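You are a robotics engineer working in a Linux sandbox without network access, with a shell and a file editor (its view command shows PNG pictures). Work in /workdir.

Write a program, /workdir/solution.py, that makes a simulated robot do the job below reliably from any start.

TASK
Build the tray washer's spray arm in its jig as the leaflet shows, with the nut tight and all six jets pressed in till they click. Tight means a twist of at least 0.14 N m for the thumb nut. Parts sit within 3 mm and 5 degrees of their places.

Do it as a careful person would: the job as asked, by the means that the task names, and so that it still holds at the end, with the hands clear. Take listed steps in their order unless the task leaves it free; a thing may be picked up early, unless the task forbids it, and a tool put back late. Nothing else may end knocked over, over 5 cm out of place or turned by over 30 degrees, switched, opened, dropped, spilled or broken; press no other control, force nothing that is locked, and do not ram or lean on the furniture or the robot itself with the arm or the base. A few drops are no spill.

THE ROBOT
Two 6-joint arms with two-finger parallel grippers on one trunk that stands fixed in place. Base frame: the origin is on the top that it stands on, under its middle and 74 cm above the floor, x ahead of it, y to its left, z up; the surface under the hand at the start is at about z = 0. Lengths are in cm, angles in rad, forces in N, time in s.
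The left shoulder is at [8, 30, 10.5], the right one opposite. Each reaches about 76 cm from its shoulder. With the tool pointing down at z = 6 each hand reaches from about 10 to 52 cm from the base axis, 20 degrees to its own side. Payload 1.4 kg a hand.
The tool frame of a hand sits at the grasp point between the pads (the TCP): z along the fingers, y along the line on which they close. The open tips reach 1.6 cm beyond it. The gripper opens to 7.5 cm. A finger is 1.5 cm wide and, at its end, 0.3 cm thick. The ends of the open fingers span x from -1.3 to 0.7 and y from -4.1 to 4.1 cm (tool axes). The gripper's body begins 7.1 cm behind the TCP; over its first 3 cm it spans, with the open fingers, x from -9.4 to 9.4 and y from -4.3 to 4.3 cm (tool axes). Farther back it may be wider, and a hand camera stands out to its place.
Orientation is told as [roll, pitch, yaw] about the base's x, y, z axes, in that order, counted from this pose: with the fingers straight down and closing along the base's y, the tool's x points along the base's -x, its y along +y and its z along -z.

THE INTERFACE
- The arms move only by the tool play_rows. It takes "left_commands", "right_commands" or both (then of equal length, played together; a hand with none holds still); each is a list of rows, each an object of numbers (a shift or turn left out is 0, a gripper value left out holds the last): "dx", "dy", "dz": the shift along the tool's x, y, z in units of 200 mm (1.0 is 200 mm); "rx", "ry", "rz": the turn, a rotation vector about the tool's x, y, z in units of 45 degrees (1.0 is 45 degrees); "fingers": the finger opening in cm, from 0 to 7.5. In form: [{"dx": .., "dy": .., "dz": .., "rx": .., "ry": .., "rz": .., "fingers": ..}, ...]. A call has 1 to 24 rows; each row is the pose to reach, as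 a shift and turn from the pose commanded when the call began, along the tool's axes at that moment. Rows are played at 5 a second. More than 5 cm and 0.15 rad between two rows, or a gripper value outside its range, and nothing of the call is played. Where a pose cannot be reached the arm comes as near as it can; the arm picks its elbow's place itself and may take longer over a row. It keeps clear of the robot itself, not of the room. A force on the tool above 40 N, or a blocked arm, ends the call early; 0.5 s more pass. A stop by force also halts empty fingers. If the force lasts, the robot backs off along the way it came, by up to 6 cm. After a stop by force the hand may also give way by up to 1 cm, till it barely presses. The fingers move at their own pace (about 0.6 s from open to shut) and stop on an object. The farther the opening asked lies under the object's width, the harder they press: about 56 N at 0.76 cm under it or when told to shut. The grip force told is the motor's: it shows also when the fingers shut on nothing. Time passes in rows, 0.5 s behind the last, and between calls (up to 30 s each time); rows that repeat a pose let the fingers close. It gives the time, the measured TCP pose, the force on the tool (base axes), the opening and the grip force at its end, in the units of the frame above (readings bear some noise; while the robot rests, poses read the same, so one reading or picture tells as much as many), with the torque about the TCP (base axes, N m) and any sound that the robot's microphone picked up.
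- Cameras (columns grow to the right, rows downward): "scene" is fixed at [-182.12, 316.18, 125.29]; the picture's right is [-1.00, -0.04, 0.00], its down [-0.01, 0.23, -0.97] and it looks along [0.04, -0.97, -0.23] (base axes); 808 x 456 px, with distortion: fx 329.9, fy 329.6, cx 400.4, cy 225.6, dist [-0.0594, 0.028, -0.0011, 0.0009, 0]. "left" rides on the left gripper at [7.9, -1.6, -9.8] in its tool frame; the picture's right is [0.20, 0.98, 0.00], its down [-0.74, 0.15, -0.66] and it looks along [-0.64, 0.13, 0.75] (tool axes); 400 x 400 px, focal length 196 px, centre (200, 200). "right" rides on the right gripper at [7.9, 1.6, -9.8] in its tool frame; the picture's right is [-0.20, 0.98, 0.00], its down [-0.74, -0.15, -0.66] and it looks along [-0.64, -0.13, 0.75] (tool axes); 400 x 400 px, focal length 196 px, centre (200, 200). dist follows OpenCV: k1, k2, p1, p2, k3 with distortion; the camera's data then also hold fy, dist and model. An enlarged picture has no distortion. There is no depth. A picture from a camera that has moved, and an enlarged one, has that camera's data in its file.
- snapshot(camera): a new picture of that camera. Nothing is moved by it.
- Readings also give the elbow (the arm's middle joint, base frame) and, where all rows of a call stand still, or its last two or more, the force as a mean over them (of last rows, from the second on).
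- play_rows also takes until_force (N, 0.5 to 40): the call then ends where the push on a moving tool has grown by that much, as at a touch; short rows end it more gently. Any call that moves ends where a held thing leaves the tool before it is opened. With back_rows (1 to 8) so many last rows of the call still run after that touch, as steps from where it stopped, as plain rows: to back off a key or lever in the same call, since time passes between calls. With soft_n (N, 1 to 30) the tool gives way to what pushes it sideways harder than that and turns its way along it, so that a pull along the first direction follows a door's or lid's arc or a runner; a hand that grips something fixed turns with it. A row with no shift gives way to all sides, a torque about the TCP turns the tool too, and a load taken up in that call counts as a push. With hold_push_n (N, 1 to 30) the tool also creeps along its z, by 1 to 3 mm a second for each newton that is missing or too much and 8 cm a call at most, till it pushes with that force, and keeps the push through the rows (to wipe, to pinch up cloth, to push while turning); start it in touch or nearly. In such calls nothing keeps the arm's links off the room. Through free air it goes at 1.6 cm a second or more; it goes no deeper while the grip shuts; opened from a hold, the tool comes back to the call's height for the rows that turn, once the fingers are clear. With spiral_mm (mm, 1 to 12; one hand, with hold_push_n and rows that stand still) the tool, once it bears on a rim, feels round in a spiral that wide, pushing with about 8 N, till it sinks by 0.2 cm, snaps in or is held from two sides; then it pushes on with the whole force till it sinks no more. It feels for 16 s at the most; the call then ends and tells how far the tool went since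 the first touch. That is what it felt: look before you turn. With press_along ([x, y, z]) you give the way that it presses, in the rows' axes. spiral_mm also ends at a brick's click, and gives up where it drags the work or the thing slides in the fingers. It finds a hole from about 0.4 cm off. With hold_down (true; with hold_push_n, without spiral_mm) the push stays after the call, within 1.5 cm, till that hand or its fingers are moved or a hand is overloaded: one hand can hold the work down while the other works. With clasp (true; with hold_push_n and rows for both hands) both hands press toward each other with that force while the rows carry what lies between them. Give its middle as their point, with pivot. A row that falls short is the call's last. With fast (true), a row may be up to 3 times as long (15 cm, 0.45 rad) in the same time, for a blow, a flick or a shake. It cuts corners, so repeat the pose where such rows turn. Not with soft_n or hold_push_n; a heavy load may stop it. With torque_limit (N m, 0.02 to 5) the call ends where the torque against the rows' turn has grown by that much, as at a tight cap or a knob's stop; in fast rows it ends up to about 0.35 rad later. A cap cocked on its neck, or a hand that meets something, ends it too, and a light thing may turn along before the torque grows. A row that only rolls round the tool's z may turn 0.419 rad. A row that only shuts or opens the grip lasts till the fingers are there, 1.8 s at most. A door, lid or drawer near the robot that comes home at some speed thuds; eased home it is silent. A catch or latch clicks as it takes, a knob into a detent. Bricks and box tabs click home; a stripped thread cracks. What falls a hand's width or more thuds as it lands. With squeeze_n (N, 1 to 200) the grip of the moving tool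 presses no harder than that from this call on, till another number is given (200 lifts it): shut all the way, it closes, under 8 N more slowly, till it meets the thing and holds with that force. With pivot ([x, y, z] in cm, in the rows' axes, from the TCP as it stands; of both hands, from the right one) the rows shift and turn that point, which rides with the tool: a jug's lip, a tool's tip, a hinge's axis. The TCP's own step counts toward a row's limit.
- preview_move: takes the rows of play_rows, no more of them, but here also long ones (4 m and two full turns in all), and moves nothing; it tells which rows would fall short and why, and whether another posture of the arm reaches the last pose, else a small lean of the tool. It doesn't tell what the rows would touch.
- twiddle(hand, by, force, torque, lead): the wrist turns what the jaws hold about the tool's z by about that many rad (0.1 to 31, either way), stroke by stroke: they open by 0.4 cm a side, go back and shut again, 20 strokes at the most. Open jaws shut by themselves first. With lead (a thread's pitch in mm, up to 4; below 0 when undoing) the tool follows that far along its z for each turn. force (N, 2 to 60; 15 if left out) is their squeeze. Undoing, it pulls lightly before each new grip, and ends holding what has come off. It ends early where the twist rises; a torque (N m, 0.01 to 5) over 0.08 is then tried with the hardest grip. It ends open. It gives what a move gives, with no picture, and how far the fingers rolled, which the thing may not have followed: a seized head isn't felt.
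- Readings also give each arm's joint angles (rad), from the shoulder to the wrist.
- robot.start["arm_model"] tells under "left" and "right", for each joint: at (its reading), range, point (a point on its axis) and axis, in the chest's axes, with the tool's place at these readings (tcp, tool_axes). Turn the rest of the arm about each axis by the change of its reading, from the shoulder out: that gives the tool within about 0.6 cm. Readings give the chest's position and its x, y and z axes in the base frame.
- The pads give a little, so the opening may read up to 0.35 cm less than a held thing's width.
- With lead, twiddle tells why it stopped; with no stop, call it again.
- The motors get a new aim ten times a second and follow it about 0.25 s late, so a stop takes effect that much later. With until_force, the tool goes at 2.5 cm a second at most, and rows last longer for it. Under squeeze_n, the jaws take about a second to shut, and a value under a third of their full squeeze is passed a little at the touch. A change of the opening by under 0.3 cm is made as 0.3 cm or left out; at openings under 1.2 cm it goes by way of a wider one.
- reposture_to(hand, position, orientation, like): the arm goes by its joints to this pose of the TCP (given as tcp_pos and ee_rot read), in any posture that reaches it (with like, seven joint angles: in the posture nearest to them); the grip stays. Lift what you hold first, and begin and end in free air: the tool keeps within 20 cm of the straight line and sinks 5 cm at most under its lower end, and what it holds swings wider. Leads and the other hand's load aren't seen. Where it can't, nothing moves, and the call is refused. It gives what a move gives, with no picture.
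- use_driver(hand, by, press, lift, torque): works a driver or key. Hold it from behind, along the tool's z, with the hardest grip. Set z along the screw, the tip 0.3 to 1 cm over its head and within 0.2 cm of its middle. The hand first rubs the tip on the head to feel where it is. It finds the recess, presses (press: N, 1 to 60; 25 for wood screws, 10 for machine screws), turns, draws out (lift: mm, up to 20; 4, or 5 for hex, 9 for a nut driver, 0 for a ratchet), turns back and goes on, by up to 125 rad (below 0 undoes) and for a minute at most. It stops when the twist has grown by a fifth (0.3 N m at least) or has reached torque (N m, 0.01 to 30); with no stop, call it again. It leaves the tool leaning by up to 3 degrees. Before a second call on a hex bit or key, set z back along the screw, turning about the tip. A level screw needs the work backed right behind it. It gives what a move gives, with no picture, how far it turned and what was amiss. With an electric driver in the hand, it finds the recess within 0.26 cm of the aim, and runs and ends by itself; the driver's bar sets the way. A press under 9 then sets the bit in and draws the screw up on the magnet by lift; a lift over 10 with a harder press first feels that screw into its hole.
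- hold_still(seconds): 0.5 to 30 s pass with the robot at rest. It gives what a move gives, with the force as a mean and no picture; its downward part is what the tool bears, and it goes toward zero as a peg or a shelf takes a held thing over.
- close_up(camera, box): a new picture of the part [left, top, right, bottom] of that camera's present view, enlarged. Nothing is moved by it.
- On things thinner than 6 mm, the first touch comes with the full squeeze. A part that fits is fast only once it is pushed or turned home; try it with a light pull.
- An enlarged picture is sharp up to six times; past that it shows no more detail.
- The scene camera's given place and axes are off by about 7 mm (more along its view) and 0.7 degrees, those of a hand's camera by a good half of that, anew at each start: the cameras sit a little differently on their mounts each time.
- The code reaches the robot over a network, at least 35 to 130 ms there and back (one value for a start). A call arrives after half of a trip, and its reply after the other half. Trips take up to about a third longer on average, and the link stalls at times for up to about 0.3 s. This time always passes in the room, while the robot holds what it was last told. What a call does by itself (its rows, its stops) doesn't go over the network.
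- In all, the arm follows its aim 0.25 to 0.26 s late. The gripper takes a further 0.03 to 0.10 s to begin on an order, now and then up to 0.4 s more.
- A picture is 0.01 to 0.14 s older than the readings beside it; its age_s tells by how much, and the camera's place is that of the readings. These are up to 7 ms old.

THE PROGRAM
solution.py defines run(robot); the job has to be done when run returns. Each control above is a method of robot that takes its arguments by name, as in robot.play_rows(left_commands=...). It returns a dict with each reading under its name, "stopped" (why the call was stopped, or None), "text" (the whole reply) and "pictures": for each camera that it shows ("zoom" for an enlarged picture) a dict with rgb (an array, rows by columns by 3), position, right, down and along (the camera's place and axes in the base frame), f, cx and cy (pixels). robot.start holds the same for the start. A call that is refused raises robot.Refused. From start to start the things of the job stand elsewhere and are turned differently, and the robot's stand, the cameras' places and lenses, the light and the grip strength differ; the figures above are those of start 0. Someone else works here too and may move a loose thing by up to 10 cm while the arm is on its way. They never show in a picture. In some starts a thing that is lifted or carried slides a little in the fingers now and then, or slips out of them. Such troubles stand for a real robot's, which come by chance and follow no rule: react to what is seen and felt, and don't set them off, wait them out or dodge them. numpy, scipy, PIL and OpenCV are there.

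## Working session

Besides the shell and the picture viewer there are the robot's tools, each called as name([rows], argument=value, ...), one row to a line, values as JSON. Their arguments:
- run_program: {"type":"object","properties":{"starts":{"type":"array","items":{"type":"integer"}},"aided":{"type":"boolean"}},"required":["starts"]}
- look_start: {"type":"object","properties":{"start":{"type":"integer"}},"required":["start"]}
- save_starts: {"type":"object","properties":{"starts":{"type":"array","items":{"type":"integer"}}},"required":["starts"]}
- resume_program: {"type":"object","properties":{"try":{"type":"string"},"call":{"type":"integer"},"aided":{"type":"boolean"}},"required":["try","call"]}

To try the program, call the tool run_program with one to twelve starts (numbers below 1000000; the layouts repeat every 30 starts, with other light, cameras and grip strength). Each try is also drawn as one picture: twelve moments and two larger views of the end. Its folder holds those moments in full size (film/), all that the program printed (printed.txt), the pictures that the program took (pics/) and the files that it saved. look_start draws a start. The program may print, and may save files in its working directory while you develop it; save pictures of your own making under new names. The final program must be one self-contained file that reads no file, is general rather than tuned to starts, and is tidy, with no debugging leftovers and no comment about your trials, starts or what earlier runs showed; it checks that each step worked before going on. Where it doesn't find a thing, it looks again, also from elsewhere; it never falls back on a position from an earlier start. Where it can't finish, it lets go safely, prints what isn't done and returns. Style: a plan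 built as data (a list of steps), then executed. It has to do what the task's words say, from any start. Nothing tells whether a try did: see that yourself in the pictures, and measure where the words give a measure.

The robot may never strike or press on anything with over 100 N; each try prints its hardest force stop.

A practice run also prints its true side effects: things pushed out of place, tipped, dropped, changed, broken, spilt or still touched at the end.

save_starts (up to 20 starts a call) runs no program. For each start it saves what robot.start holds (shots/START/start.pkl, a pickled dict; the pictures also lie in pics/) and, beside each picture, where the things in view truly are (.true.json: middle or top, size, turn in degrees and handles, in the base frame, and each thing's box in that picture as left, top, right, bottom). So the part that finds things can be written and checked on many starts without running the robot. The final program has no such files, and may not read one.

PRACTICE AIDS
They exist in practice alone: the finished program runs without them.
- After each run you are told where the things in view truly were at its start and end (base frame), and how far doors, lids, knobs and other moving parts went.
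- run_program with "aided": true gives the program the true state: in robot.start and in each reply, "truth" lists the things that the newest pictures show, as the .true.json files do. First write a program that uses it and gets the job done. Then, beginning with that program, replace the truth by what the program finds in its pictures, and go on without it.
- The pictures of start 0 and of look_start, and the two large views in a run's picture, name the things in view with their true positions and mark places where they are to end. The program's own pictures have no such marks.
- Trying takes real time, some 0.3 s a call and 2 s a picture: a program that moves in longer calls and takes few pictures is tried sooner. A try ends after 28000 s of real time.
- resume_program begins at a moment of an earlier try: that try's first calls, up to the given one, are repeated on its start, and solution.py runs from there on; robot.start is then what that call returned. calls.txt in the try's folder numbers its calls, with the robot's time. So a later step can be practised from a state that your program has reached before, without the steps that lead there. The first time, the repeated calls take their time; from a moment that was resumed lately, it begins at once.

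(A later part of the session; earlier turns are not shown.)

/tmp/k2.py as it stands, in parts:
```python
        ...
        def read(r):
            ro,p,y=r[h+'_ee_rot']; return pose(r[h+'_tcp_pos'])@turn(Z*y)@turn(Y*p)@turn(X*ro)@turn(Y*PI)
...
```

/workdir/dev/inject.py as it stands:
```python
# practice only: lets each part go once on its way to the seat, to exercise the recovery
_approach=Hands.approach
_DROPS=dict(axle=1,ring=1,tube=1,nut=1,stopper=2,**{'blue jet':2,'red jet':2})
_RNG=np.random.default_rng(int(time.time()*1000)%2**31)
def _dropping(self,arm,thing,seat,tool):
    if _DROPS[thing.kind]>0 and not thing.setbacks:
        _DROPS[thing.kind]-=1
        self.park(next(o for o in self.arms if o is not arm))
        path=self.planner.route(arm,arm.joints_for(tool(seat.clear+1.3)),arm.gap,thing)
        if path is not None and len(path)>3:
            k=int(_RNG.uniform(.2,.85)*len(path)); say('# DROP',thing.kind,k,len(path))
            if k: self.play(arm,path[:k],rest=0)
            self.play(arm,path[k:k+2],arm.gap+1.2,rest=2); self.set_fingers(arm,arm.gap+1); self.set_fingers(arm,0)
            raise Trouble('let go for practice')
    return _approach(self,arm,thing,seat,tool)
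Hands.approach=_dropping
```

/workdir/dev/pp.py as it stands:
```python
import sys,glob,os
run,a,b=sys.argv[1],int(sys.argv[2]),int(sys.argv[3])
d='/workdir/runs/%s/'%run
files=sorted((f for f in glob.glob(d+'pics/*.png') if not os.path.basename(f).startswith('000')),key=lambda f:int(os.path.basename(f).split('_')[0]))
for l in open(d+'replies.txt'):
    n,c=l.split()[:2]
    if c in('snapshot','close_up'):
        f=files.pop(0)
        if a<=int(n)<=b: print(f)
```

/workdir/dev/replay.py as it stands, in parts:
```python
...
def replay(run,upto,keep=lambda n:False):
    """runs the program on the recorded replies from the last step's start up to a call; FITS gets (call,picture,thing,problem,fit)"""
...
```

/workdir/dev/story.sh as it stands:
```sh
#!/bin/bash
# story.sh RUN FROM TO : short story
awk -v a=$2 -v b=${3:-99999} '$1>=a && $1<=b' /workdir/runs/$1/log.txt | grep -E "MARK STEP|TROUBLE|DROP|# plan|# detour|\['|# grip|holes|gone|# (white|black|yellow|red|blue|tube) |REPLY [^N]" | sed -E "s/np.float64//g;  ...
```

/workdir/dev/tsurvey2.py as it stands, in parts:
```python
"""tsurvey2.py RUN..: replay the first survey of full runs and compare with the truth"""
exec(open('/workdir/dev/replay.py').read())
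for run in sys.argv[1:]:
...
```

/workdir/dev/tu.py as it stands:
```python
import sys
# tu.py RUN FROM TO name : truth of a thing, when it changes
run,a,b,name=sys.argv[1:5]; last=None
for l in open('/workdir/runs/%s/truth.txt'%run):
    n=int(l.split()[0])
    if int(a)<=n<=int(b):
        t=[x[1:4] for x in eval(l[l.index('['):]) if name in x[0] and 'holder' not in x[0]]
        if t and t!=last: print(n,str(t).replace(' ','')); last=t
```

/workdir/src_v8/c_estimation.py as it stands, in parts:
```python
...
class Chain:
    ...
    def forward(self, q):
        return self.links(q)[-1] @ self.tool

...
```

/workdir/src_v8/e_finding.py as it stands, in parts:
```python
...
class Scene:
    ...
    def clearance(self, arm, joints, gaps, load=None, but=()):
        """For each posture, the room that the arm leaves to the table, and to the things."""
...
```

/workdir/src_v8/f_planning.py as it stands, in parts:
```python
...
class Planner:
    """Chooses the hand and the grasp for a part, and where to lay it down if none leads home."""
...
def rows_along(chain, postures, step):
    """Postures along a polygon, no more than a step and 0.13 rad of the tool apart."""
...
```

```bash
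cd /workdir && sed -n 223,246p runs/042_start75/log.txt | cut -c1-200; ls runs/042_start75/state; cat src/e_finding.py | sed -n 1,200p
```

```text
229 # TROUBLE put the bearing ring over the axle Trouble('let go for practice')
229 # route 2.80 0 2 [5. 5.]
231 # route 3.00 0 2 [5. 5.]
234    fit jig q 0.82 ev 561/919 strain 3.4 [0.26 0.17 0.02 0.43 0.09 0.08]
234    fit tube q 0.93 ev 562/597 strain 0.3 [-0.03 -0.02  0.02  0.1   0.    0.03]
234    fit holder q 0.95 ev 189/198 strain 3.4 [-0.17 -0.07  0.12  0.29  0.14  0.12]
234 # gone blue jet [20.35 10.3   0.95]
234 #    ['ring0 0.84 0', 'ring1 0.40 135', 'ring1 0.35 315', 'ring1 0.22 90']
234 # white [ 6.  17.2  1. ] 0.44 ring 0.84
234 #    ['blue jet0 0.64 300', 'blue jet0 0.54 165', 'blue jet0 0.54 119', 'blue jet2 0.51 59']
234 # blue [27.2 22.   1. ] 0.98 blue jet 0.64
234 # seats [0.11] [0]
234 # route 479.00 149 3 [5.   1.72]
234 # TROUBLE put the bearing ring over the axle Trouble('there is no free way for the arm')
235 # seats [0.11] [0]
235 # route 478.80 149 3 [5.   1.72]
235 # TROUBLE put the bearing ring over the axle Trouble('there is no free way for the arm')
235 # seats [0.11] [0]
235 # route 478.80 149 3 [5.   1.72]
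235 # TROUBLE put the bearing ring over the axle Trouble('there is no free way for the arm')
235 # seats [0.11] [0]
235 # route 478.80 149 3 [5.   1.72]
235 # TROUBLE put the bearing ring over the axle Trouble('there is no free way for the arm')
235 # seats [0.11] [0]
0.pkl
100.pkl
203.pkl
212.pkl
56.pkl


# ------------------------------------------------------------------------------------------------
# Finding things in the pictures of a survey
# ------------------------------------------------------------------------------------------------

def calibrate_joints(belief, arms, pictures):
    """Estimates the joints' offsets from points of the room that show in two pictures."""
    sift, features = cv2.SIFT_create(contrastThreshold=0.02), []
    for picture in pictures:
        grey = cv2.cvtColor(picture.rgb, cv2.COLOR_RGB2GRAY)
        points, marks = sift.detectAndCompute(grey, picture.room().astype(np.uint8))
        features.append((picture.rays(np.array([p.pt for p in points]).reshape(-1, 2)), marks))
    matches = []
    for (i, (a, marks_a)), (j, (b, marks_b)) in itertools.combinations(enumerate(features), 2):
        if min(len(a), len(b)) > 5 and norm((pictures[i].camera - pictures[j].camera)[:3, 3]) > 3:
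            pairs = cv2.BFMatcher().knnMatch(marks_a, marks_b, 2)
            good = [m for m, second in pairs if m.distance < 0.72 * second.distance]
            if len(good) > 5:
                matches += [np.r_[i, j, a[m.queryIdx], b[m.trainIdx]] for m in good]
    matches = np.array(matches)

    def misses():
        cameras = np.array([picture.camera for picture in pictures])
        first, second = cameras[matches[:, 0].astype(int)], cameras[matches[:, 1].astype(int)]
        a = (first[:, :3, :3] @ matches[:, 2:5, None])[..., 0]
        b = (second[:, :3, :3] @ matches[:, 5:8, None])[..., 0]
        base = unit(first[:, :3, 3] - second[:, :3, 3])
        lines = np.c_[(np.cross(base, a)[:, None] @ second[:, :3, :2])[:, 0],
                      (np.cross(base, b)[:, None] @ first[:, :3, :2])[:, 0]]
        return pictures[0].f * np.sum(np.cross(base, a) * b, axis=1) / norm(lines, axis=1)

    estimates = [estimate for arm in arms for estimate in (arm.stand, arm.offset, arm.mount)]
    belief.absorb(lambda: misses() / 8, estimates, widths=(4, 2, 1, 0.5, 0.25, 0.2, 0.2))
    for arm in arms:
        arm.offset.loosen(0.008)


CELL = 0.4
GRID = np.stack(np.meshgrid(np.arange(-12, 88, CELL), np.arange(-80, 80, CELL), 1.0, indexing="ij"),
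                axis=-1)[:, :, 0].astype(np.float32)


class TopView:
    """Pictures laid over a grid on the table, each weighed by how well it shows a cell."""

    def __init__(self, pictures):
        self.pictures, self.pixels, self.weights = pictures, [], []
        for picture in pictures:
            points = carry(inv(picture.camera).astype(np.float32), GRID)
            pixels = picture.project(points).astype(np.float32)
            seen = picture.inside(pixels) & (points[..., 2] > 3)
            seen &= sample(picture.room().astype(np.uint8), pixels) > 0
            self.pixels.append(pixels)
            self.weights.append(seen * (30 / norm(points, axis=-1)) ** 4)

    def mean(self, images, doubt=0.01):
        """The mean of one image for each picture; nan in an image leaves that pixel out."""
        total, weight = 0, doubt
        for image, pixels, weights in zip(images, self.pixels, self.weights):
            values = sample(image, pixels)
            total = total + weights * np.nan_to_num(values)
            weight = weight + weights * np.isfinite(values)
        return total / weight

    def within(self, corners, margin):
        """The cells that lie within the outline of some points."""
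        cells = (corners[:, :2] - GRID[0, 0, :2]) / CELL
        mask = np.zeros(GRID.shape[:2], np.uint8)
        cv2.fillConvexPoly(mask, cv2.convexHull(np.round(cells[:, ::-1]).astype(np.int32, order="C")), 1)
        return cv2.distanceTransform(1 - mask, cv2.DIST_L2, 3) * CELL <= margin

    def matches(self, image, boxes, yaws, count):
        """The best (x, y, yaw) for a pattern of boxes (x0, x1, y0, y1, weight)."""
        xs, ys = np.meshgrid(*[np.arange(-62, 63) * CELL] * 2, indexing="ij")
        found = []
        for yaw in yaws:
            u, v = xs * np.cos(yaw) + ys * np.sin(yaw), ys * np.cos(yaw) - xs * np.sin(yaw)
            masks = [((u >= x0) & (u <= x1) & (v >= y0) & (v <= y1), weight)
                     for x0, x1, y0, y1, weight in boxes]
            pattern = sum(weight * mask / mask.sum() for mask, weight in masks)
            scores = cv2.filter2D(image, -1, pattern.astype(np.float32))
            for _ in range(2):
                cell = np.unravel_index(scores.argmax(), scores.shape)
                found.append((scores[cell], *GRID[cell][:2], yaw))
                cv2.circle(scores, (int(cell[1]), int(cell[0])), 20, -1, -1)
        best = []
        for _, x, y, yaw in sorted(found, reverse=True):
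            if all(np.hypot(x - a, y - b) > 4 or abs(np.sin(yaw - c)) > 0.3 for a, b, c in best):
                best.append((x, y, yaw))
        return best[:count]


def framed(length, width):
    """The pattern of a rectangle with free table round it."""
    a, b = length / 2, width / 2
    return [(-a, a, -b, b, 1), (-a, a, b + 0.6, b + 2, -0.35), (-a, a, -b - 2, -b - 0.6, -0.35),
            (a + 0.6, a + 2, -b, b, -0.15), (-a - 2, -a - 0.6, -b, b, -0.15)]


PATTERNS = {"jig": framed(30, 8), "tube": framed(36, 2.6), "holder": framed(15.2, 10),
            "leaflet": [(-9, -4, -21, 21, 1), (-12, -10, -21, 21, -0.5),
                        (-11, -7, 22, 24, -0.25), (-11, -7, -24, -22, -0.25)]}


TABLE_TINT = (-0.29, 0.03)                  # log red and log blue to green, where grey has none
BERTH = {"leaflet": 0.5, "pole": 0.3}       # extra room to keep from things
APART = 17                                  # the robot keeps a wrist so far from the other arm's axis

# Spreads along and about x, y and z: of a first sighting, and of what may happen to a thing unseen.
ROUGHLY = np.array([0.7, 0.7, 0.4, 0.06, 0.06, 0.3])
NUDGED = np.array([0.4, 0.4, 0.1, 0.02, 0.02, 0.1])
PROPPED = np.array([0.3, 0.3, 0.5, 0.03, 0.03, 0.02])
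SLID = np.array([0.3, 0.03, 0.3, 0.01, 0.2, 0.02])
SEATED = np.array([0.05, 0.05, 0.02, 0.002, 0.002, 0.003])


def room_among(things, points, spare):
    """For each row of points, the least room that they leave to some things, less their spare."""
    room = np.full(len(points), 5.0)
    for thing in things:
        corners, grown = thing.corners, 3 + spare[:, None]
        near = ((points > corners.min(0) - grown) & (points < corners.max(0) + grown)).all(-1)
        which, point = np.nonzero(near)
        if len(which):
            distance = thing.shape.distance(carry(inv(thing.pose), points[which, point]))
            np.minimum.at(room, which, distance - spare[point] - BERTH.get(thing.kind, 0))
    return room


class Scene:
    """All that is known of the arms and the things."""

    def __init__(self, start):
        self.belief = Belief()
        self.arms = [Arm(self.belief, start, name) for name in ("left", "right")]
        self.things = [Thing(self.belief, "pole", np.eye(4), 1e-3)]
        feet = [shift(*arm.foot[:2, 3]) for arm in self.arms]
        self.things += [Thing(self.belief, "foot", foot, 1e-3) for foot in feet]
        self.guards = [Thing(Belief(), "guard", foot, 0.0) for foot in feet]
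        self.table, self.fallen = None, set()       # fallen: the kinds that may lie in any way
        for arm in self.arms:
            data = start["pictures"][arm.name]
            arm.cast[1:] = Picture(arm, data).finger_tones()[1:]
            arm.cast[1:] += np.clip(Picture(arm, data).table_tones()[1:] - TABLE_TINT, -0.05, 0.05)
            arm.view = Picture(arm, data)
            self.measure_fingers(arm.view)

    def every(self, *kinds):
        return [thing for thing in self.things if thing.kind in kinds]

    def one(self, kind):
        return next(iter(self.every(kind)), None)

    def floor(self, spot):
        """The height of the top that a thing at this spot lies on."""
        tops = [(self.one("jig"), 0.6, PLATE), (self.one("holder"), 1.2, 2.4)]
        return max([top for thing, height, top in tops if thing and thing.shape.distance(
            carry(inv(thing.pose), [[spot[0], spot[1], height]]))[0] < 0], default=0.0)

    def fitted(self, *kinds):
        return [thing for kind in kinds for thing in self.every(kind) if thing.seat]

    def settle(self):
        """Takes the fitted parts to lie anywhere within the play of their seats."""
        for thing in self.fitted("axle", "ring", "tube", "nut", *JETS):
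            self.belief.recast(thing, lambda: thing.seat.pose(thing.angle), thing.seat.things)
            thing.stir(SEATED * (1 if thing.kind in ("axle", "tube") else 0.6))

    def blockers(self, picture, shape, T, but=()):
        """The shapes, with their poses in the camera's frame, that may hide one at this pose."""
        back, middle, found = inv(picture.camera), carry(T, shape.middle), picture.gripper()
        for other in self.things:
            place = back @ other.pose
            centre = carry(place, other.shape.middle)
            nearest = middle * np.clip(centre @ middle / (middle @ middle), 0, 1)
            if other not in but and norm(centre - nearest) < other.shape.radius + shape.radius:
                found.append((other.shape, place))
        return found

    def relation(self, picture, thing):
        """The pose of a thing in the camera's frame as a function, and what it depends on."""
        arm = picture.arm
        if thing.hand is arm:
            return lambda: inv(arm.mount.value) @ thing.value, [arm.mount, thing]
        return lambda: inv(picture.camera) @ thing.pose, arm.estimates + [thing]

    def fit(self, picture, thing):
        picture.arm.wander(picture.joints)
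        relation, estimates = self.relation(picture, thing)
        T = relation()
        doubt = 2 * self.belief.doubt(relation, estimates) + np.diag(np.repeat([0.04, 0.004], 3) ** 2)
        return (Fit.best if picture.enlarged else Fit)(
            picture, thing.shape, COLOURS.get(thing.kind), T, doubt,
            self.blockers(picture, thing.shape, T, [thing]))

    def accept(self, picture, thing, fit):
        relation, estimates = self.relation(picture, thing)
        residuals = fit.residuals()
        self.belief.absorb(lambda: residuals(relation()), estimates)
```

```bash
cd /workdir && sed -n 200,519p src/e_finding.py
```

```text
        self.belief.absorb(lambda: residuals(relation()), estimates)

    def measure(self, picture, thing, least=0.5, slack=None):
        """Improves the estimates by a picture of a thing; tells whether it was there.  If it is not
        quite where it should be, slack() allows for what may have moved, for a second try."""
        def credit(fit):
            return fit.quality - 0.005 * max(fit.strain - 10, 0)

        fit = self.fit(picture, thing)
        strained = credit(fit) <= least or fit.strain > 14
        if slack and (strained or fit.quality < 0.92 and picture.enlarged):
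            kept = self.belief.covariance.copy()
            slack()
            second = self.fit(picture, thing)
            if (credit(second) > max(least, credit(fit) + (-0.02 if strained else 0.07))
                    and second.evidence > 0.93 * fit.evidence):
                fit = second
            else:
                self.belief.covariance = kept
        if credit(fit) > least:
            self.accept(picture, thing, fit)
        return credit(fit) > least

    def measure_fingers(self, picture):
        mount = picture.arm.mount
        fit = Fit(picture, gripper_shape(picture.gap), None, inv(mount.value),
                  self.belief.doubt(lambda: inv(mount.value), [mount]), [])
        if fit.quality > 0.5:
            residuals = fit.residuals()
            self.belief.absorb(lambda: residuals(inv(mount.value)), [mount])
        return fit.quality > 0.5

    def best_views(self, pictures, shape, place):
        """The pictures that show a good part of a thing, the best first."""
        ranked = []
        for picture in pictures:
            T = inv(picture.camera) @ place
            points = carry(T, shape.points[::1 + len(shape.points) // 80])
            seen = picture.inside(picture.project(points)) & (points[:, 2] > 3)
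            for other, where in self.blockers(picture, shape, T):
                if other is not shape:
                    seen &= ~other.hides(carry(inv(where), points), inv(where)[:3, 3], 0)
            if seen.mean() > 0.3:
                ranked.append((seen.mean() ** 2 * picture.f / norm(points.mean(0)), picture))
        return [picture for _, picture in sorted(ranked, key=lambda entry: -entry[0])]

    def find_large(self, pictures):
        """Finds those of the large things that are not known yet."""
        top = TopView(pictures)
        taken = top.mean([2 * p.shows("grey") - 1 for p in pictures]).astype(np.float32) / 2
        if self.table is None:
            bare = (cv2.blur(taken, (9, 9)) < -0.35).astype(np.uint8)
            _, labels, sizes, _ = cv2.connectedComponentsWithStats(bare)
            large = (sizes[labels, cv2.CC_STAT_AREA] > 2500) & (bare > 0)
            self.table = top.within(GRID[large], 2.5)
        for kind, pattern in PATTERNS.items():
            if self.one(kind):
                continue
            for thing in self.things:
                taken[top.within(thing.corners, 0.5)] = -0.1
            yaws = np.arange(0, 2 * PI if kind == "leaflet" else PI, PI / 45)
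            thing, tried = Thing(self.belief, kind, np.eye(4), 1.0), []
            if kind == "tube" and kind in self.fallen:
                thing.shape = ROLLED_TUBE
            spread = (1.2, 1.2, 0.01 if kind in ("jig", "tube") else 0.3, 0.002, 0.002, 0.04)
            for x, y, yaw in top.matches(taken, pattern, yaws, 3):
                thing.put(spot_at(x, y, yaw), spread)
                views = self.best_views(pictures, thing.shape, thing.pose)
                fits = [self.fit(picture, thing).quality for picture in views[:4]]
                tried.append((sum(fits) / max(len(fits), 2), thing.pose, views))
            quality, place, views = max(tried, key=lambda entry: entry[0])
            say("#", kind, np.array([t[0] for t in tried]))
            if quality > 0.35:
                thing.put(place, spread)
                self.things.append(thing)
                got = [self.measure(picture, thing, 0.4) for picture in views[:12]]
                say("#  ", np.array(got) * 1)

    def unexplained(self, picture, colour, but=()):
        """How far pixels are of a colour; nan where the gripper or a known thing is in view."""
        back = inv(picture.camera)
        known = [(thing.shape, back @ thing.pose) for thing in self.things if thing not in but
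                 and not (thing.kind in ("jig", "holder") and colour in HUES)]
        return np.where(picture.room() & ~picture.cover(known, 2), picture.shows(colour), np.nan)

    def recognise(self, pictures, kinds, spot, reach, but=()):
        """The (quality, kind, pose) of the small thing that shows within reach of a spot."""
        colour, guesses, floor = COLOURS[kinds[0]], [], self.floor(spot)
        views = []
        for picture in pictures:
            share = picture.shows(colour)
            open_share = self.unexplained(picture, colour, but)
            views.append((picture, np.where(np.isnan(open_share), 0.3 * share - 0.3, 2 * share - 1)
                          .astype(np.float32), inv(picture.camera)))
        for kind in kinds:
            for number, rest in enumerate(RESTS[kind]):
                upright = abs(rest[2, 2]) > 0.99 and kind != "stopper"
                for yaw in np.arange(24 if not upright else 1 if kind in ROUND else 6) * PI / 12:
                    place = spot_at(spot[0], spot[1], yaw, floor) @ rest
                    score, middle, spots = 0.0, carry(place, SHAPES[kind].middle), []
                    for picture, signs, back in views:
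                        seen = carry(back, middle)
                        scale = picture.f / norm(seen)
                        area, step = picture.best_overlap(signs, SHAPES[kind], back @ place,
                                                          reach * scale)
                        score += area / scale ** 2
                        spots.append(picture.ground(picture.project(seen) + step, middle[2]))
                    guesses.append((score, kind, number, yaw, (spots[0] - middle)[:2] + spot[:2]))
        guesses.sort(key=lambda guess: -guess[0])
        tried, (picture, _, back) = [], views[0]
        for score, kind, number, yaw, (x, y) in guesses:
            share = max(score, 0) / max(guesses[0][0], 1e-6)
            alike = [t[4] for t in tried if t[1] == kind and t[3] == number]
            if (share > 0.5 or not tried) and len(alike) < 3 and all(np.cos(yaw - np.array(alike)) < 0.8):
                place = spot_at(x, y, yaw, self.floor((x, y))) @ RESTS[kind][number]
                root = np.kron(np.eye(2), place[:3, :3].T) * (0.3, 0.3, 0.4, 0.06, 0.06, 0.15)
                fit = Fit(picture, SHAPES[kind], colour, back @ place, root @ root.T,
                          self.blockers(picture, SHAPES[kind], back @ place, but))
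                odds = 1.0 if number == 0 else 0.95 if kind in self.fallen else 0.8
                tried.append((fit.quality * share * odds, kind, place, number, yaw))
        say("#   ", ["%s%d %.2f %d" % (t[1], t[3], t[0], np.degrees(t[4]))
                     for t in sorted(tried, key=lambda t: -t[0])[:4]])
        return max(tried, key=lambda entry: entry[0])[:3]

    def identify(self, pictures, thing):
        """Finds anew of which kind a small thing is, and how it lies, from close pictures; gives how
        well that fits."""
        kinds, place = [kind for kind in COLOURS if COLOURS[kind] == COLOURS[thing.kind]], thing.pose
        if COLOURS[thing.kind] in HUES or not self.floor(thing.middle):
            _, thing.kind, place = self.recognise(pictures, kinds, thing.middle, 2.0, [thing])
        picture, thing.shape, tried = pictures[0], SHAPES[thing.kind], []
        ray = (picture.camera - place)[:3, 3]
        for raised, height, tilt, odds in ((0, 0.02, 0.005, 1), (0.4, 0.4, 0.2, 0.9),
                                           (1.4, 0.5, 0.2, 0.88)):
            spread = (0.4, 0.4, height, tilt, tilt, 0.15)
            thing.put(pose(raised * ray / ray[2]) @ place, spread)
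            fit = self.fit(picture, thing)
            tried.append((odds * fit.quality, fit, thing.value, spread))
        quality, fit, place, spread = max(tried, key=lambda entry: entry[0])
        thing.put(place, spread)
        thing.stir((1, 1, 0, 0, 0, 0.5))
        if quality > 0.5:
            self.accept(picture, thing, fit)
        return quality

    def tube_spot(self, pictures, tube):
        """The frame of the spot that the tube lies on, from where its ends show and what is under it."""
        along, axis = np.arange(-360, 361) * TUBE_END / 180, tube.pose[:3, 0]
        votes = np.zeros(len(along))
        for picture in pictures:
            line = carry(inv(picture.camera), tube.middle + TUBE_SIDE / 2 * Z + along[:, None] * axis)
            pixels = picture.project(line)
            grey = sample(self.unexplained(picture, "grey", [tube]).astype(np.float32), pixels)
            votes += (picture.inside(pixels) & (line[:, 2] > 3)) * np.nan_to_num(grey - 0.5)
        best = np.argmax(np.convolve(votes, np.ones(361), "same") - 0.5 * abs(along))
        spot = spot_at(*(tube.middle + along[best] * axis)[:2], np.arctan2(axis[1], axis[0]))
        points = np.vstack([0.999 * TUBE_END * np.array([X, -X])] + [
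            carry(inv(spot) @ base.pose, base.shape.points) for base in self.every("jig", "holder")])
        points = points[(abs(points[:, :2]) < (TUBE_END, TUBE_SIDE / 2 - 0.3)).all(1)]
        (a, _, low), (b, _, high) = points[points[:, 0] < 0].T[..., None], points[points[:, 0] > 0].T
        slopes = (high - low) / (b - a)
        props = np.unravel_index(np.argmax(low - slopes * a), slopes.shape)
        say("# tube spot", along[best], (low - slopes * a)[props], slopes[props])
        return spot @ shift(z=(low - slopes * a)[props]) @ turn(-Y * np.arctan(slopes[props]))

    def identify_tube(self, pictures, tube):
        """Finds where the tube lies, and from its holes on which side if it may have fallen."""
        def holes_shown(picture, rest):
            T, score = inv(picture.camera) @ tube.pose @ rest, 0.0
            for x, side in [(0, -1)] + [(x, 1) for x in sum(HOLES.values(), (0,))]:
                points = carry(T, [(x + way, 0, TUBE_SIDE * (side > 0))
                                   for way in (0, -0.4, 0.4, -1.5, 1.5)])
                pixels, facing = picture.project(points), -side * T[:3, 2] @ unit(points[0])
                if (facing > 0.3 and picture.inside(pixels).all()
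                        and sample(picture.room().astype(np.uint8), pixels).all()):
                    light = sample(picture.tones(1), pixels)[:, 0]
                    darker = ramp(light[3:].min() - light[:3].min(), 0.2, 0.6)
                    score += (darker - 0.5) * facing ** 2 * (1 if x else 2.5)
            return score

        if "tube" not in self.fallen:
            return float(self.measure(pictures[0], tube, 0.4, lambda: tube.stir(NUDGED)))
        tube.shape = ROLLED_TUBE
        for _ in range(2):
            tube.put(self.tube_spot(pictures, tube), (0.6, 0.6, 0.02, 0.002, 0.002, 0.04))
            found = self.measure(pictures[0], tube, 0.4, lambda: tube.stir(PROPPED))
        scores = [sum(holes_shown(picture, rest) for picture in pictures) for rest in RESTS["tube"]]
        say("# holes", found, np.array(scores))
        tube.put(tube.pose @ RESTS["tube"][np.argmax(scores)], (0.3, 0.3, 0.1, 0.005, 0.005, 0.02))
        tube.shape = ROLLED_TUBE if tube.rest else SHAPES["tube"]
        return float(found)

    def find_small(self, pictures, colours):
        """Adds the small things of these colours that show and are not known yet."""
        top = TopView(pictures)
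        allowed = self.table.copy()
        for thing in self.every("pole", "foot", "leaflet"):
            allowed &= ~top.within(thing.corners, 0.5)
        for colour in colours:
            left, kinds = allowed.copy(), [k for k in COLOURS if COLOURS[k] == colour]
            for _ in range(12):
                missing = [k for k in kinds if len(self.every(k)) < COUNTS[k]]
                if not missing:
                    break
                votes = top.mean([self.unexplained(p, colour) for p in pictures]).astype(np.float32)
                if colour in ("white", "black"):
                    votes = cv2.blur(votes, (6, 6)) - 1.5 * cv2.blur(votes, (21, 21))
                else:
                    votes = cv2.blur(votes, (3, 3))
                cell = np.unravel_index((votes * left).argmax(), votes.shape)
                spot = GRID[cell].astype(float)
                if votes[cell] * left[cell] < 0.15:
                    break
                left &= norm(GRID - spot, axis=-1) > 1.2
                views = self.best_views(pictures, SHAPES["nut"], shift(*spot[:2], self.floor(spot)))
                if views:
                    quality, kind, place = self.recognise(views[:3], kinds, spot, 2.0)
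                    say("#", colour, spot, round(votes[cell], 2), kind, round(quality, 2))
                    if quality > 0.35:
                        self.things.append(Thing(self.belief, kind, place, ROUGHLY))

    def find_on_tops(self, pictures, kind):
        """Looks by its outline alone for a part on the jig or the holder."""
        thing, tried = Thing(self.belief, kind, np.eye(4), 1.0), []
        for base in self.every("jig", "holder"):
            xs, ys = (np.arange(0.7 - half, half, 1.4) for half in base.shape.half[:2])
            for x, y, _ in carry(base.pose, list(itertools.product(xs, ys, [0]))):
                thing.put(shift(x, y, self.floor((x, y))), (0.4, 0.4, 0.02, 0.005, 0.005, 0.005))
                views = self.best_views(pictures, thing.shape, thing.pose)[:2]
                fits = [self.fit(picture, thing) for picture in views]
                if fits:
                    tried.append((np.mean([fit.quality * ramp(fit.expected, 60, 100) for fit in fits]),
                                  views[0].camera @ fits[0].pose))
        say("# tops", kind, np.sort([t[0] for t in tried])[-8:])
        quality, place = max(tried, key=lambda entry: entry[0], default=(0, None))
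        if quality > 0.72:
            thing.put(place, ROUGHLY)
            self.things.append(thing)

    def missing(self):
        """The colours of which a part is not known."""
        return list(dict.fromkeys(COLOURS[k] for k in COUNTS if len(self.every(k)) < COUNTS[k]))

    def loose(self):
        return [t for t in self.every("tube", *COUNTS) if t.seat is None and t.hand is None]

    def off_site(self, thing):
        """How far a part lies from where the work is done; the axle and the tube may lie there."""
        if thing.kind in ("axle", "tube"):
            return np.inf
        return SITE.distance(carry(inv(self.one("jig").pose), thing.corners)).min()

    def neighbour(self, thing, within):
        """The loose part that lies nearest to a thing, if any lies within a distance."""
        points = carry(thing.pose, thing.shape.points[::3])
        gaps = {other: other.shape.distance(carry(inv(other.pose), points)).min()
                for other in self.loose() if other is not thing}
        return min((other for other in gaps if gaps[other] < within), key=gaps.get, default=None)

    def blame_neighbour(self, thing, within):
        other = self.neighbour(thing, within)
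        if other:
            other.in_the_way = True

    def is_gone(self, picture, thing):
        """Whether the picture shows a thing's place well, but not its colour there."""
        T = inv(picture.camera) @ thing.pose
        middle = carry(T, thing.shape.middle)
        if middle[2] < 5 or norm(middle) > 35 or not picture.inside(picture.project(middle), 15):
            return False
        whole = picture.cover([(thing.shape, T)])
        nearer = [(shape, place) for shape, place in self.blockers(picture, thing.shape, T, [thing])
                  if shape.hides(carry(inv(place) @ T, thing.shape.points[::10]),
                                 inv(place)[:3, 3], 0).mean() > 0.2]
        free = whole & picture.room() & ~picture.cover(nearer)
        colour = COLOURS.get(thing.kind, "grey")
        for other in set(HUES) - {colour}:
            free &= picture.shows(other) < 0.5
        return free.sum() > 0.6 * whole.sum() and belongs(picture.tones(1), colour)[free].mean() < 0.25

    def review(self, pictures, but=None):
        """Brings what is known up to date with some pictures of the camera's whole view."""
        for picture in pictures:
            for thing in self.every(*PATTERNS):
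                if thing.hand is None and self.best_views([picture], thing.shape, thing.pose):
                    self.measure(picture, thing, 0.55, picture.arm.stray if thing.kind == "jig" or thing.seat
                                 else functools.partial(thing.stir, 2 * NUDGED))
            for thing in self.loose():
                if thing is not but and self.is_gone(picture, thing):
                    say("# gone", thing.kind, thing.middle)
                    self.things.remove(thing)
        if not all(map(self.one, PATTERNS)):
            self.find_large(pictures)
        if self.missing():
            self.find_small(pictures, self.missing())

    def room(self, points, spare, but):
        return room_among([t for t in self.things if t.hand is None and t not in but], points, spare)

    def clearance(self, arm, joints, gaps, load=None, but=()):
        """For each posture, the room that the arm leaves to the table, and to the things."""
        links = arm.chain.links(joints + arm.offset.value + arm.drift.value)
        stand = arm.stand.value @ inv(arm.foot)
        tools = stand @ links[-1] @ arm.chain.tool
        points, opening, spare = arm.body
        points = points + np.broadcast_to(gaps, len(joints))[:, None, None] * opening
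        guarded = room_among(self.guards, carry(arm.chain.forward(joints), points[:, ::3]),
                             np.where(opening[::3, 1], 2.0, 1.0))
        wrists = (links[3] @ np.r_[arm.chain.wrist, 1])[:, :2]
        other = next(other for other in self.arms if other is not arm)
        guarded = np.minimum(guarded, norm(wrists - other.foot[:2, 3], axis=1) - APART)
        if load is not None:
            extra = carry(load.value, load.shape.points[::1 + len(load.shape.points) // 150])
            points = np.concatenate([points, np.broadcast_to(extra, (len(joints),) + extra.shape)], 1)
            spare = np.r_[spare, np.zeros(len(extra))]
        elbow, bend = arm.chain.point[2:4]
        balls = [(links[3], arm.chain.wrist), (links[2], bend), (links[2], (elbow + bend) / 2)]
        balls = np.stack([(stand @ link @ np.r_[point, 1])[:, :3] for link, point in balls], 1)
        points, spare = np.concatenate([carry(tools, points), balls], 1), np.r_[spare, 5, 5, 5]
        return (points[..., 2] - spare).min(1), np.minimum(self.room(points, spare, but), guarded)
```

```bash
cd /workdir && cat > /tmp/r75.py <<'E'
import os
os.environ['SRC']='src'
exec(open('/workdir/dev/replay.py').read())
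import builtins
say=print
_route=Planner.route
def route(self,arm,goal,gap,load):
    r=_route(self,arm,goal,gap,load)
    print('ROUTE',arm.name,arm.joints,goal,r is None, arm.chain.forward(goal)[:3,3])
    if r is None:
        p=rows_along(arm.chain,[arm.joints,goal],2.5)
        print(np.array(self.scene.clearance(arm,p,gap,load)))
        raise Halt
    return r
Planner.route=route
exec(open('/workdir/dev/inject.py').read().replace("k=int(_RNG.uniform(.2,.85)*len(path))","k=K"))
_DROPS['axle']=0
K=int([l for l in open('/workdir/runs/042_start75/log.txt') if 'DROP ring' in l][0].split()[4])
B=replay('042_start75',236)
E
python /tmp/r75.py 2>&1 | tail -22 | cut -c1-400
```

```text
# route 3.5 0 2 [1.83 1.05]
ROUTE left [ 1.31  0.23  1.75  1.19  1.59 -1.1 ] [ 1.38  0.25  1.88  1.11  1.77 -1.26] False [18.8   2.93  5.69]
# at grasp [-0.01  0.01  0.08 -0.    0.    0.  ]
# grip ring 3.13 3.4 [-0.04  0.01 -0.08 -0.   -0.01 -0.  ]
# route 1.2 0 2 [0.99 1.45]
ROUTE left [ 1.38  0.26  1.88  1.11  1.78 -1.25] [ 0.9   0.19  1.72  1.23  1.8  -1.76] False [32.74  9.17 11.3 ]
# DROP ring 3 8
# TROUBLE put the bearing ring over the axle Trouble('let go for practice')
# route 2.8 0 2 [5. 5.]
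ROUTE left [ 0.97  0.02  1.74  1.21  1.79 -1.68] [-0.85 -0.1   1.82  1.42  1.57  0.  ] False [19.19 45.02 15.  ]
# route 3.0 0 2 [5. 5.]
ROUTE right [-0.84 -0.11  1.83  1.42  1.57  0.01] [ 0.93  0.5   1.05  1.33  1.36 -0.51] False [29.5   4.18 15.73]
# gone blue jet [20.35 10.3   0.95]
#    ['ring0 0.84 0', 'ring1 0.40 135', 'ring1 0.35 315', 'ring1 0.22 90']
# white [ 6.  17.2  1. ] 0.44 ring 0.84
#    ['blue jet0 0.64 300', 'blue jet0 0.54 165', 'blue jet0 0.54 119', 'blue jet2 0.51 59']
# blue [27.2 22.   1. ] 0.98 blue jet 0.64
# seats [0.11] [0]
# route 479.0 149 3 [5.   1.72]
ROUTE right [ 0.93  0.49  1.05  1.33  1.36 -0.5 ] [ 2.13  0.89  1.17  1.27  2.41 -1.2 ] True [-3.6  14.07  5.93]
[[12.99 11.92 10.93 10.03  9.21  8.41  7.68  7.03  6.46  5.97  5.55  5.21  4.93  4.71  4.28  3.54  2.86  2.26  1.72]
 [ 5.    5.    5.    5.    5.    3.28  1.61  0.2  -1.33 -2.96 -4.7  -6.19 -6.94 -6.25 -4.66 -2.89 -1.2   0.4   2.18]]
```

```bash
cd /workdir && bash dev/story.sh 042_start81 355 910 | head -70; grep -n "touch left\|seated\|# stroke" runs/042_start81/log.txt | awk -F: '$1>738' | cut -c1-150 | head -30
```

```text
355 T 'let go for practice')
358 tube [0.5 0.27 0.37]
361 tube spot -0.60 3.91 0.17
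361 tube spot -15.70 1.37 0.08
361 holes True [-0.81 -0.2 -0.69 -0.24]
364 tube spot 13.80 3.64 0.20
364 tube spot -0.40 2.74 0.12
364 holes True [-2.43 -0.63 -1.46 -1. ]
364 plan tube 1 [30.61 -16.69 4.03] home 0.06 direct inf
364 detour 4.10 ('right', ([30. , -54.8]), (1.66), (2.6))
378 grip tube 2.55 2.60 [0.02 0.43 -0.01 -0.02 -0. -0. ]
406 tube spot -4.80 0.00 0.00
406 tube spot 0.00 0.00 0.00
406 holes True [-1.78 0.42 -0.23 -0.71]
409 tube spot 0.60 0.00 0.00
409 tube spot 0.50 0.00 0.00
409 holes True [-2.28 0.8 -0.1 -1.02]
409 plan tube 1 [27.41 -56.91 1.3 ] home 0.07 direct inf
409 detour 3.77 ('right', ([30. , -54.8]), (1.66), (2.6))
424 grip tube 2.55 2.60 [0.08 0.02 0.06 0. 0. -0. ]
450 tube spot -0.20 0.00 0.00
450 tube spot 0.00 0.00 0.00
450 holes True [2.01 -0.27 -0.67 0.81]
452 tube spot 0.20 0.00 0.00
452 tube spot 0.30 0.00 0.00
452 holes True [3.59 -0.78 -0.95 1.58]
452 plan tube 0 [30.01 -54.17 1.31] home 0.06 direct 0.06
462 grip tube 2.55 2.60 [-0.02 0.07 -0.05 0. -0. 0. ]
553 T 'the tube does not go in')
699 T 'the tube does not go in')
700 detour 2.35 ('right', ([21.6, -38. ]), 0.0, 2.67)
717 tube spot 0.00 0.00 0.00
717 tube spot -0.10 0.00 0.00
717 holes True [1.89 -0.8 -0.32 0.77]
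719 tube spot 0.00 0.00 0.00
719 tube spot -0.10 0.00 0.00
719 holes True [2.6 -1.6 -0.7 1.14]
719 plan tube 0 [21.67 -38.41 1.31] home 0.06 direct 0.07
731 grip tube 2.55 2.60 [0. 0.06 -0.07 -0. -0. 0. ]
767 MARK STEP 5 put the thumb nut on
771 ['nut0 0.65 0', 'nut1 0.35 270', 'nut2 0.32 0', 'nut1 0.26 90']
774 ['nut0 0.76 0', 'nut2 0.40 0', 'nut1 0.32 14', 'nut1 0.25 224']
774 plan nut 0 [21.47 -63.96 0.8 ] home 0.01 direct 0.01
786 grip nut 2.81 3.04 [0.12 0.08 0.07 -0. -0. 0. ]
789 DROP nut 6 17
793 T 'let go for practice')
795 ['nut2 0.73 0', 'nut0 0.65 0', 'nut1 0.50 195', 'nut1 0.48 29']
795 black [45.2 -52.8 1. ] 0.78 nut 0.73
798 ['nut2 0.68 0', 'nut0 0.64 0', 'nut1 0.36 224', 'nut1 0.31 180']
801 ['nut0 0.68 0', 'nut2 0.65 0', 'nut1 0.30 180', 'nut1 0.27 0']
801 plan nut 0 [45.36 -53.13 0.79] home 0.01 direct 0.05
815 grip nut 2.89 3.04 [0.1 -0.06 0.04 -0. 0. -0.01]
850 MARK STEP 6 tighten the thumb nut
877 T 'the nut is not on its thread')
895 T 'the nut is not on its thread')
900 T 'the nut is not on its thread')
905 T 'the nut is not on its thread')
802:839 #  touch left 1.44 lag 0.00 [-0.  0. -0. -0.  0.  0.] [1.8 1.5 0.8]
803:840 #  touch left 1.16 lag 0.02 [0.06 0.02 0.   0.   0.   0.  ] [0.4 1.6 1.3]
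804:841 #  touch left 1.03 lag 0.19 [ 0.12  0.05  0.    0.   -0.    0.  ] [1.3 0.3 1.2]
805:842 #  touch left 0.90 lag 0.35 [ 0.15  0.06  0.    0.01 -0.    0.  ] [1.1 0.9 2.4]
806:843 #  touch left 0.87 lag 0.63 [ 0.14  0.05  0.    0.01 -0.   -0.01] [-0.5 -0.7  2.8]
807:844 #  touch left 0.86 lag 0.91 [ 0.14  0.04  0.    0.01  0.01 -0.  ] [-1.3  0.2  5.9]
812:850 # seated [-0.01  0.04 -3.18 -0.01  0.   -0.  ]
818:852 # seated [-0.05  0.06 -3.16  0.    0.   -0.  ]
819:858 # stroke -3.16 None -3.96 [-0.05  0.02  0.09] [ 0.8  1.  -0.3]
823:864 # seated [-0.09  0.08 -3.2   0.    0.   -0.  ]
824:870 # stroke -3.20 None -3.96 [-0.05  0.06  0.09] [ 1.1 -0.2  0.1]
839:882 # seated [-0.09  0.07 -4.38 -0.   -0.    0.  ]
840:888 # stroke -4.38 None -4.07 [-0.02 -0.02  0.1 ] [-1.6  0.8 -1.5]
```

```bash
cd /workdir && ls runs/042_start81 runs/042_start82; python dev/tu.py 042_start81 760 905 "thumb nut" 2>&1 | cut -c1-150 | tail -20; sed -n 795,830p runs/042_start81/log.txt | cut -c1-170;  python dev/pp.py 042_start81 794 856
```

```text
runs/042_start81:
calls.txt
film
film.png
fits
log.txt
moves.pkl
pics
printed.txt
replies.txt
solution.py
state
truth.txt

runs/042_start82:
calls.txt
film
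film.png
fits
log.txt
moves.pkl
pics
printed.txt
replies.txt
solution.py
state
truth.txt
819 [[[36.2,-29.8,13.2],-67.0,173]]
820 [[[32.1,-21.1,10.6],34.0,179]]
824 [[[32.6,-21.2,10.3],34.0,179]]
825 [[[32.4,-21.3,10.1],34.0,180]]
827 [[[32.5,-21.2,10.1],34.0,179]]
828 [[[32.5,-21.2,10.0],34.0,179]]
830 [[[32.5,-21.2,9.9],34.0,179]]
831 [[[32.4,-21.0,9.9],34.0,179]]
833 [[[32.3,-21.1,9.6],34.0,179]]
834 [[[32.4,-21.2,9.6],34.0,179]]
836 [[[32.4,-21.1,9.6],34.0,179]]
837 [[[32.5,-21.1,9.6],34.0,179]]
839 [[[32.5,-21.1,9.3],35.0,179]]
840 [[[32.4,-21.2,9.0],35.0,179]]
841 [[[32.5,-21.3,8.9],34.0,179]]
842 [[[32.5,-21.3,8.8],35.0,179]]
844 [[[32.5,-21.3,8.8],35.0,178]]
846 [[[34.7,-27.8,2.7],77.0,68]]
847 [[[34.7,-27.9,2.7],77.0,68]]
857 [[[34.7,-27.9,2.7],77.0,70]]
835 # miss 0.09
838    fit jig q 0.94 ev 570/593 strain 5.1 [ 0.04  0.06 -0.13 -0.04 -0.21  0.04]
838    fit axle q 0.90 ev 90/100 strain 0.1 [ 0.01  0.01 -0.   -0.01  0.01  0.01]
838    fit nut q 0.78 ev 1045/1306 strain 0.2 [ 0.01 -0.01  0.01 -0.22 -0.12 -0.17]
838    fit nut q 0.80 ev 1051/1368 strain 0.0 [ 0.   -0.01  0.   -0.15 -0.04 -0.17]
838 # miss 0.05
838 MARK aimed clock 943 real 1302 cpu 92
839 #  touch left 1.44 lag 0.00 [-0.  0. -0. -0.  0.  0.] [1.8 1.5 0.8]
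840 #  touch left 1.16 lag 0.02 [0.06 0.02 0.   0.   0.   0.  ] [0.4 1.6 1.3]
841 #  touch left 1.03 lag 0.19 [ 0.12  0.05  0.    0.   -0.    0.  ] [1.3 0.3 1.2]
842 #  touch left 0.90 lag 0.35 [ 0.15  0.06  0.    0.01 -0.    0.  ] [1.1 0.9 2.4]
843 #  touch left 0.87 lag 0.63 [ 0.14  0.05  0.    0.01 -0.   -0.01] [-0.5 -0.7  2.8]
844 #  touch left 0.86 lag 0.91 [ 0.14  0.04  0.    0.01  0.01 -0.  ] [-1.3  0.2  5.9]
848    fit jig q 0.90 ev 656/727 strain 4.9 [ 0.01  0.07 -0.23  0.1   0.12  0.03]
848    fit nut q 0.24 ev 433/1739 strain 6.1 [ 0.2   0.03  0.01 -1.15 -0.73 -0.6 ]
850    fit jig q 0.94 ev 760/819 strain 3.9 [ 0.05  0.09 -0.17  0.15  0.11 -0.11]
850    fit nut q 0.73 ev 163/1698 strain 7.3 [ 0.1   0.   -3.92  0.53  0.87 -0.15]
850 # seated [-0.01  0.04 -3.18 -0.01  0.   -0.  ]
850 MARK STEP 6 tighten the thumb nut clock 954 real 1315 cpu 92
850 # route 0.20 0 2 [5.   1.81]
852    fit jig q 0.99 ev 786/796 strain 6.3 [ 0.06  0.03 -0.11  0.04 -0.56 -0.09]
852    fit axle q 0.90 ev 568/620 strain 3.6 [-0.06  0.    0.01  0.16  0.53 -0.05]
852    fit nut q 0.64 ev 189/143 strain 2.4 [ 0.13 -0.03  0.12  0.12 -0.5  -0.07]
852 # seated [-0.05  0.06 -3.16  0.    0.   -0.  ]
858 # stroke -3.16 None -3.96 [-0.05  0.02  0.09] [ 0.8  1.  -0.3]
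864    fit jig q 0.90 ev 317/305 strain 2.5 [ 0.13 -0.08  0.07 -0.08 -0.25 -0.53]
864    fit axle q 0.86 ev 297/711 strain 1.7 [ 0.01  0.07 -0.08 -0.1   0.38  0.05]
864    fit nut q 0.53 ev 141/229 strain 6.4 [ 0.19  0.04 -0.01  0.27 -1.19 -0.21]
864 # seated [-0.09  0.08 -3.2   0.    0.   -0.  ]
870 # stroke -3.20 None -3.96 [-0.05  0.06  0.09] [ 1.1 -0.2  0.1]
875    fit jig q 0.94 ev 333/305 strain 2.6 [ 0.1  -0.05  0.05  0.04 -0.17 -0.58]
875    fit axle q 0.88 ev 309/708 strain 1.4 [ 0.03  0.07 -0.06 -0.08  0.3   0.03]
875    fit nut q 0.49 ev 122/166 strain 6.2 [ 0.19  0.04 -0.03  0.18 -1.18 -0.09]
877    fit jig q 0.99 ev 655/665 strain 1.6 [ 0.02  0.05 -0.09  0.01 -0.15 -0.04]
877    fit axle q 0.90 ev 604/655 strain 4.4 [-0.06 -0.02  0.07  0.11  0.44 -0.04]
877    fit nut q 0.00 ev 0/154 strain 0.0 [ 0.14  0.05 -1.15 -0.11  0.23  0.  ]
/workdir/runs/042_start81/pics/849_right.png
/workdir/runs/042_start81/pics/851_right.png
/workdir/runs/042_start81/pics/852_zoom.png
/workdir/runs/042_start81/pics/854_right.png
/workdir/runs/042_start81/pics/855_zoom.png
/workdir/runs/042_start81/pics/858_zoom.png
/workdir/runs/042_start81/pics/861_zoom.png
/workdir/runs/042_start81/pics/866_zoom.png
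/workdir/runs/042_start81/pics/872_zoom.png
/workdir/runs/042_start81/pics/876_zoom.png
/workdir/runs/042_start81/pics/877_right.png
/workdir/runs/042_start81/pics/878_zoom.png
/workdir/runs/042_start81/pics/881_zoom.png
/workdir/runs/042_start81/pics/884_zoom.png
/workdir/runs/042_start81/pics/887_zoom.png
/workdir/runs/042_start81/pics/890_zoom.png
/workdir/runs/042_start81/pics/893_zoom.png
/workdir/runs/042_start81/pics/903_zoom.png
/workdir/runs/042_start81/pics/905_zoom.png
/workdir/runs/042_start81/pics/907_zoom.png
```

```bash
cd /workdir && python dev/mont.py 4 300 runs/042_start81/pics/{852_zoom,855_zoom,858_zoom,861_zoom,866_zoom,872_zoom,876_zoom,878_zoom}.png; sed -n '/^SHAPES/,$p' src/b_models.py | head -110
```

```text
SHAPES = {
    "jig": jig_shape(),
    "tube": tube_shape(),
    "axle": axle_shape(0.2),
    "ring": Shape([lathe((1.64, 0), (1.7, 0.06), (1.7, 1.14), (1.64, 1.2))],
                  [(circle(0.85, z=1.2), Z)]),
    "nut": Shape([lathe((0.87, 0), (0.87, 0.53), (1.52, 0.53), (1.52, 1.52), (1.45, 1.6))],
                 [(circle(0.437, z=1.6, corners=16), Z)]),
    "stopper": stopper_shape(),
    "holder": Shape([block(15.2, 10, 0, 2.4)], step=0.4),
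    "leaflet": Shape([stack((-9.65, 9.65, -21, 21, 0), (5.3, 5.9, -21, 21, 26.5))], step=1.0,
                     visible=lambda x, y, z: x < -9.5 + 0.565 * z),
    "pole": Shape([lathe((5.8, 0), (5.8, 4.5), corners=16), lathe((4.5, 4.5), (4.5, 45), corners=8)],
                  step=1.0),
    "foot": Shape([block(7.6, 20.4, 0, 2.1), lathe((4.6, 2.1), (4.6, 15), corners=8)], step=1.0),
    "guard": Shape([block(4.2, 18, -2, 4.8), lathe((4.5, -2), (4.5, 15.5), corners=12) + 0.5 * X],
                   step=4.0),       # round a foot: the robot does not let a hand in there
    **{kind: jet_shape(**size) for kind, size in JETS.items()},
}
ROLLED_TUBE = tube_shape(upright=False)
FITTED = {"axle": axle_shape(1.4)}  # shapes of which less shows once they are in their seat
COLOURS = {"axle": "yellow", "stopper": "yellow", "blue jet": "blue", "red jet": "red",
           "ring": "white", "nut": "black"}
HUES = ("red", "blue", "yellow")    # the colours that stand out against everything
COUNTS = {"axle": 1, "ring": 1, "nut": 1, "stopper": 2, "blue jet": 4, "red jet": 2}
ROUND = ("ring", "nut", *JETS)      # the same at any turn about their z


def toppled(kind, rotation):
    """The pose of a thing that lies on the table, turned so, with its middle over the origin."""
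    x, y, _ = carry(rotation, SHAPES[kind].middle)
    return shift(-x, -y, -carry(rotation, SHAPES[kind].corners)[:, 2].min()) @ rotation


# The ways in which a thing can lie: first the usual one, then those that a fall may leave it in.
RESTS = {kind: [np.eye(4)] for kind in SHAPES}
RESTS["stopper"] = [shift(z=0.94)]
RESTS.update({kind: [shift(-0.6, 0, size["radius"]) @ LYING] for kind, size in JETS.items()})
for _kind, _turns in {
        "axle": [turn(Y * 1.83)], "ring": [LYING], "nut": [LYING, turn(Y * PI)],
        "stopper": [turn(Y * 0.1) @ turn(X * PI / 2), turn(Y * 0.1) @ turn(-X * PI / 2),
                    turn(X * PI), inv(LYING)],
        "tube": [turn(X * PI / 2), turn(-X * PI / 2), turn(X * PI)],
        **{kind: [turn(Y * PI), turn(Y * 2.245)] for kind in JETS}}.items():
    RESTS[_kind] += [toppled(_kind, rotation) for rotation in _turns]


def spot_at(x, y, yaw, z=0.0):
    return shift(x, y, z) @ turn(Z * yaw)


def off_rest(kind, place):
    """The least turn that makes a thing lie in its usual way."""
    up, usual = place[2, :3], RESTS[kind][0][2, :3]
    if kind in ROUND:
        return abs(np.arccos(np.clip(up[2], -1, 1)) - np.arccos(usual[2]))
    return np.arccos(np.clip(up @ usual, -1, 1))
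```

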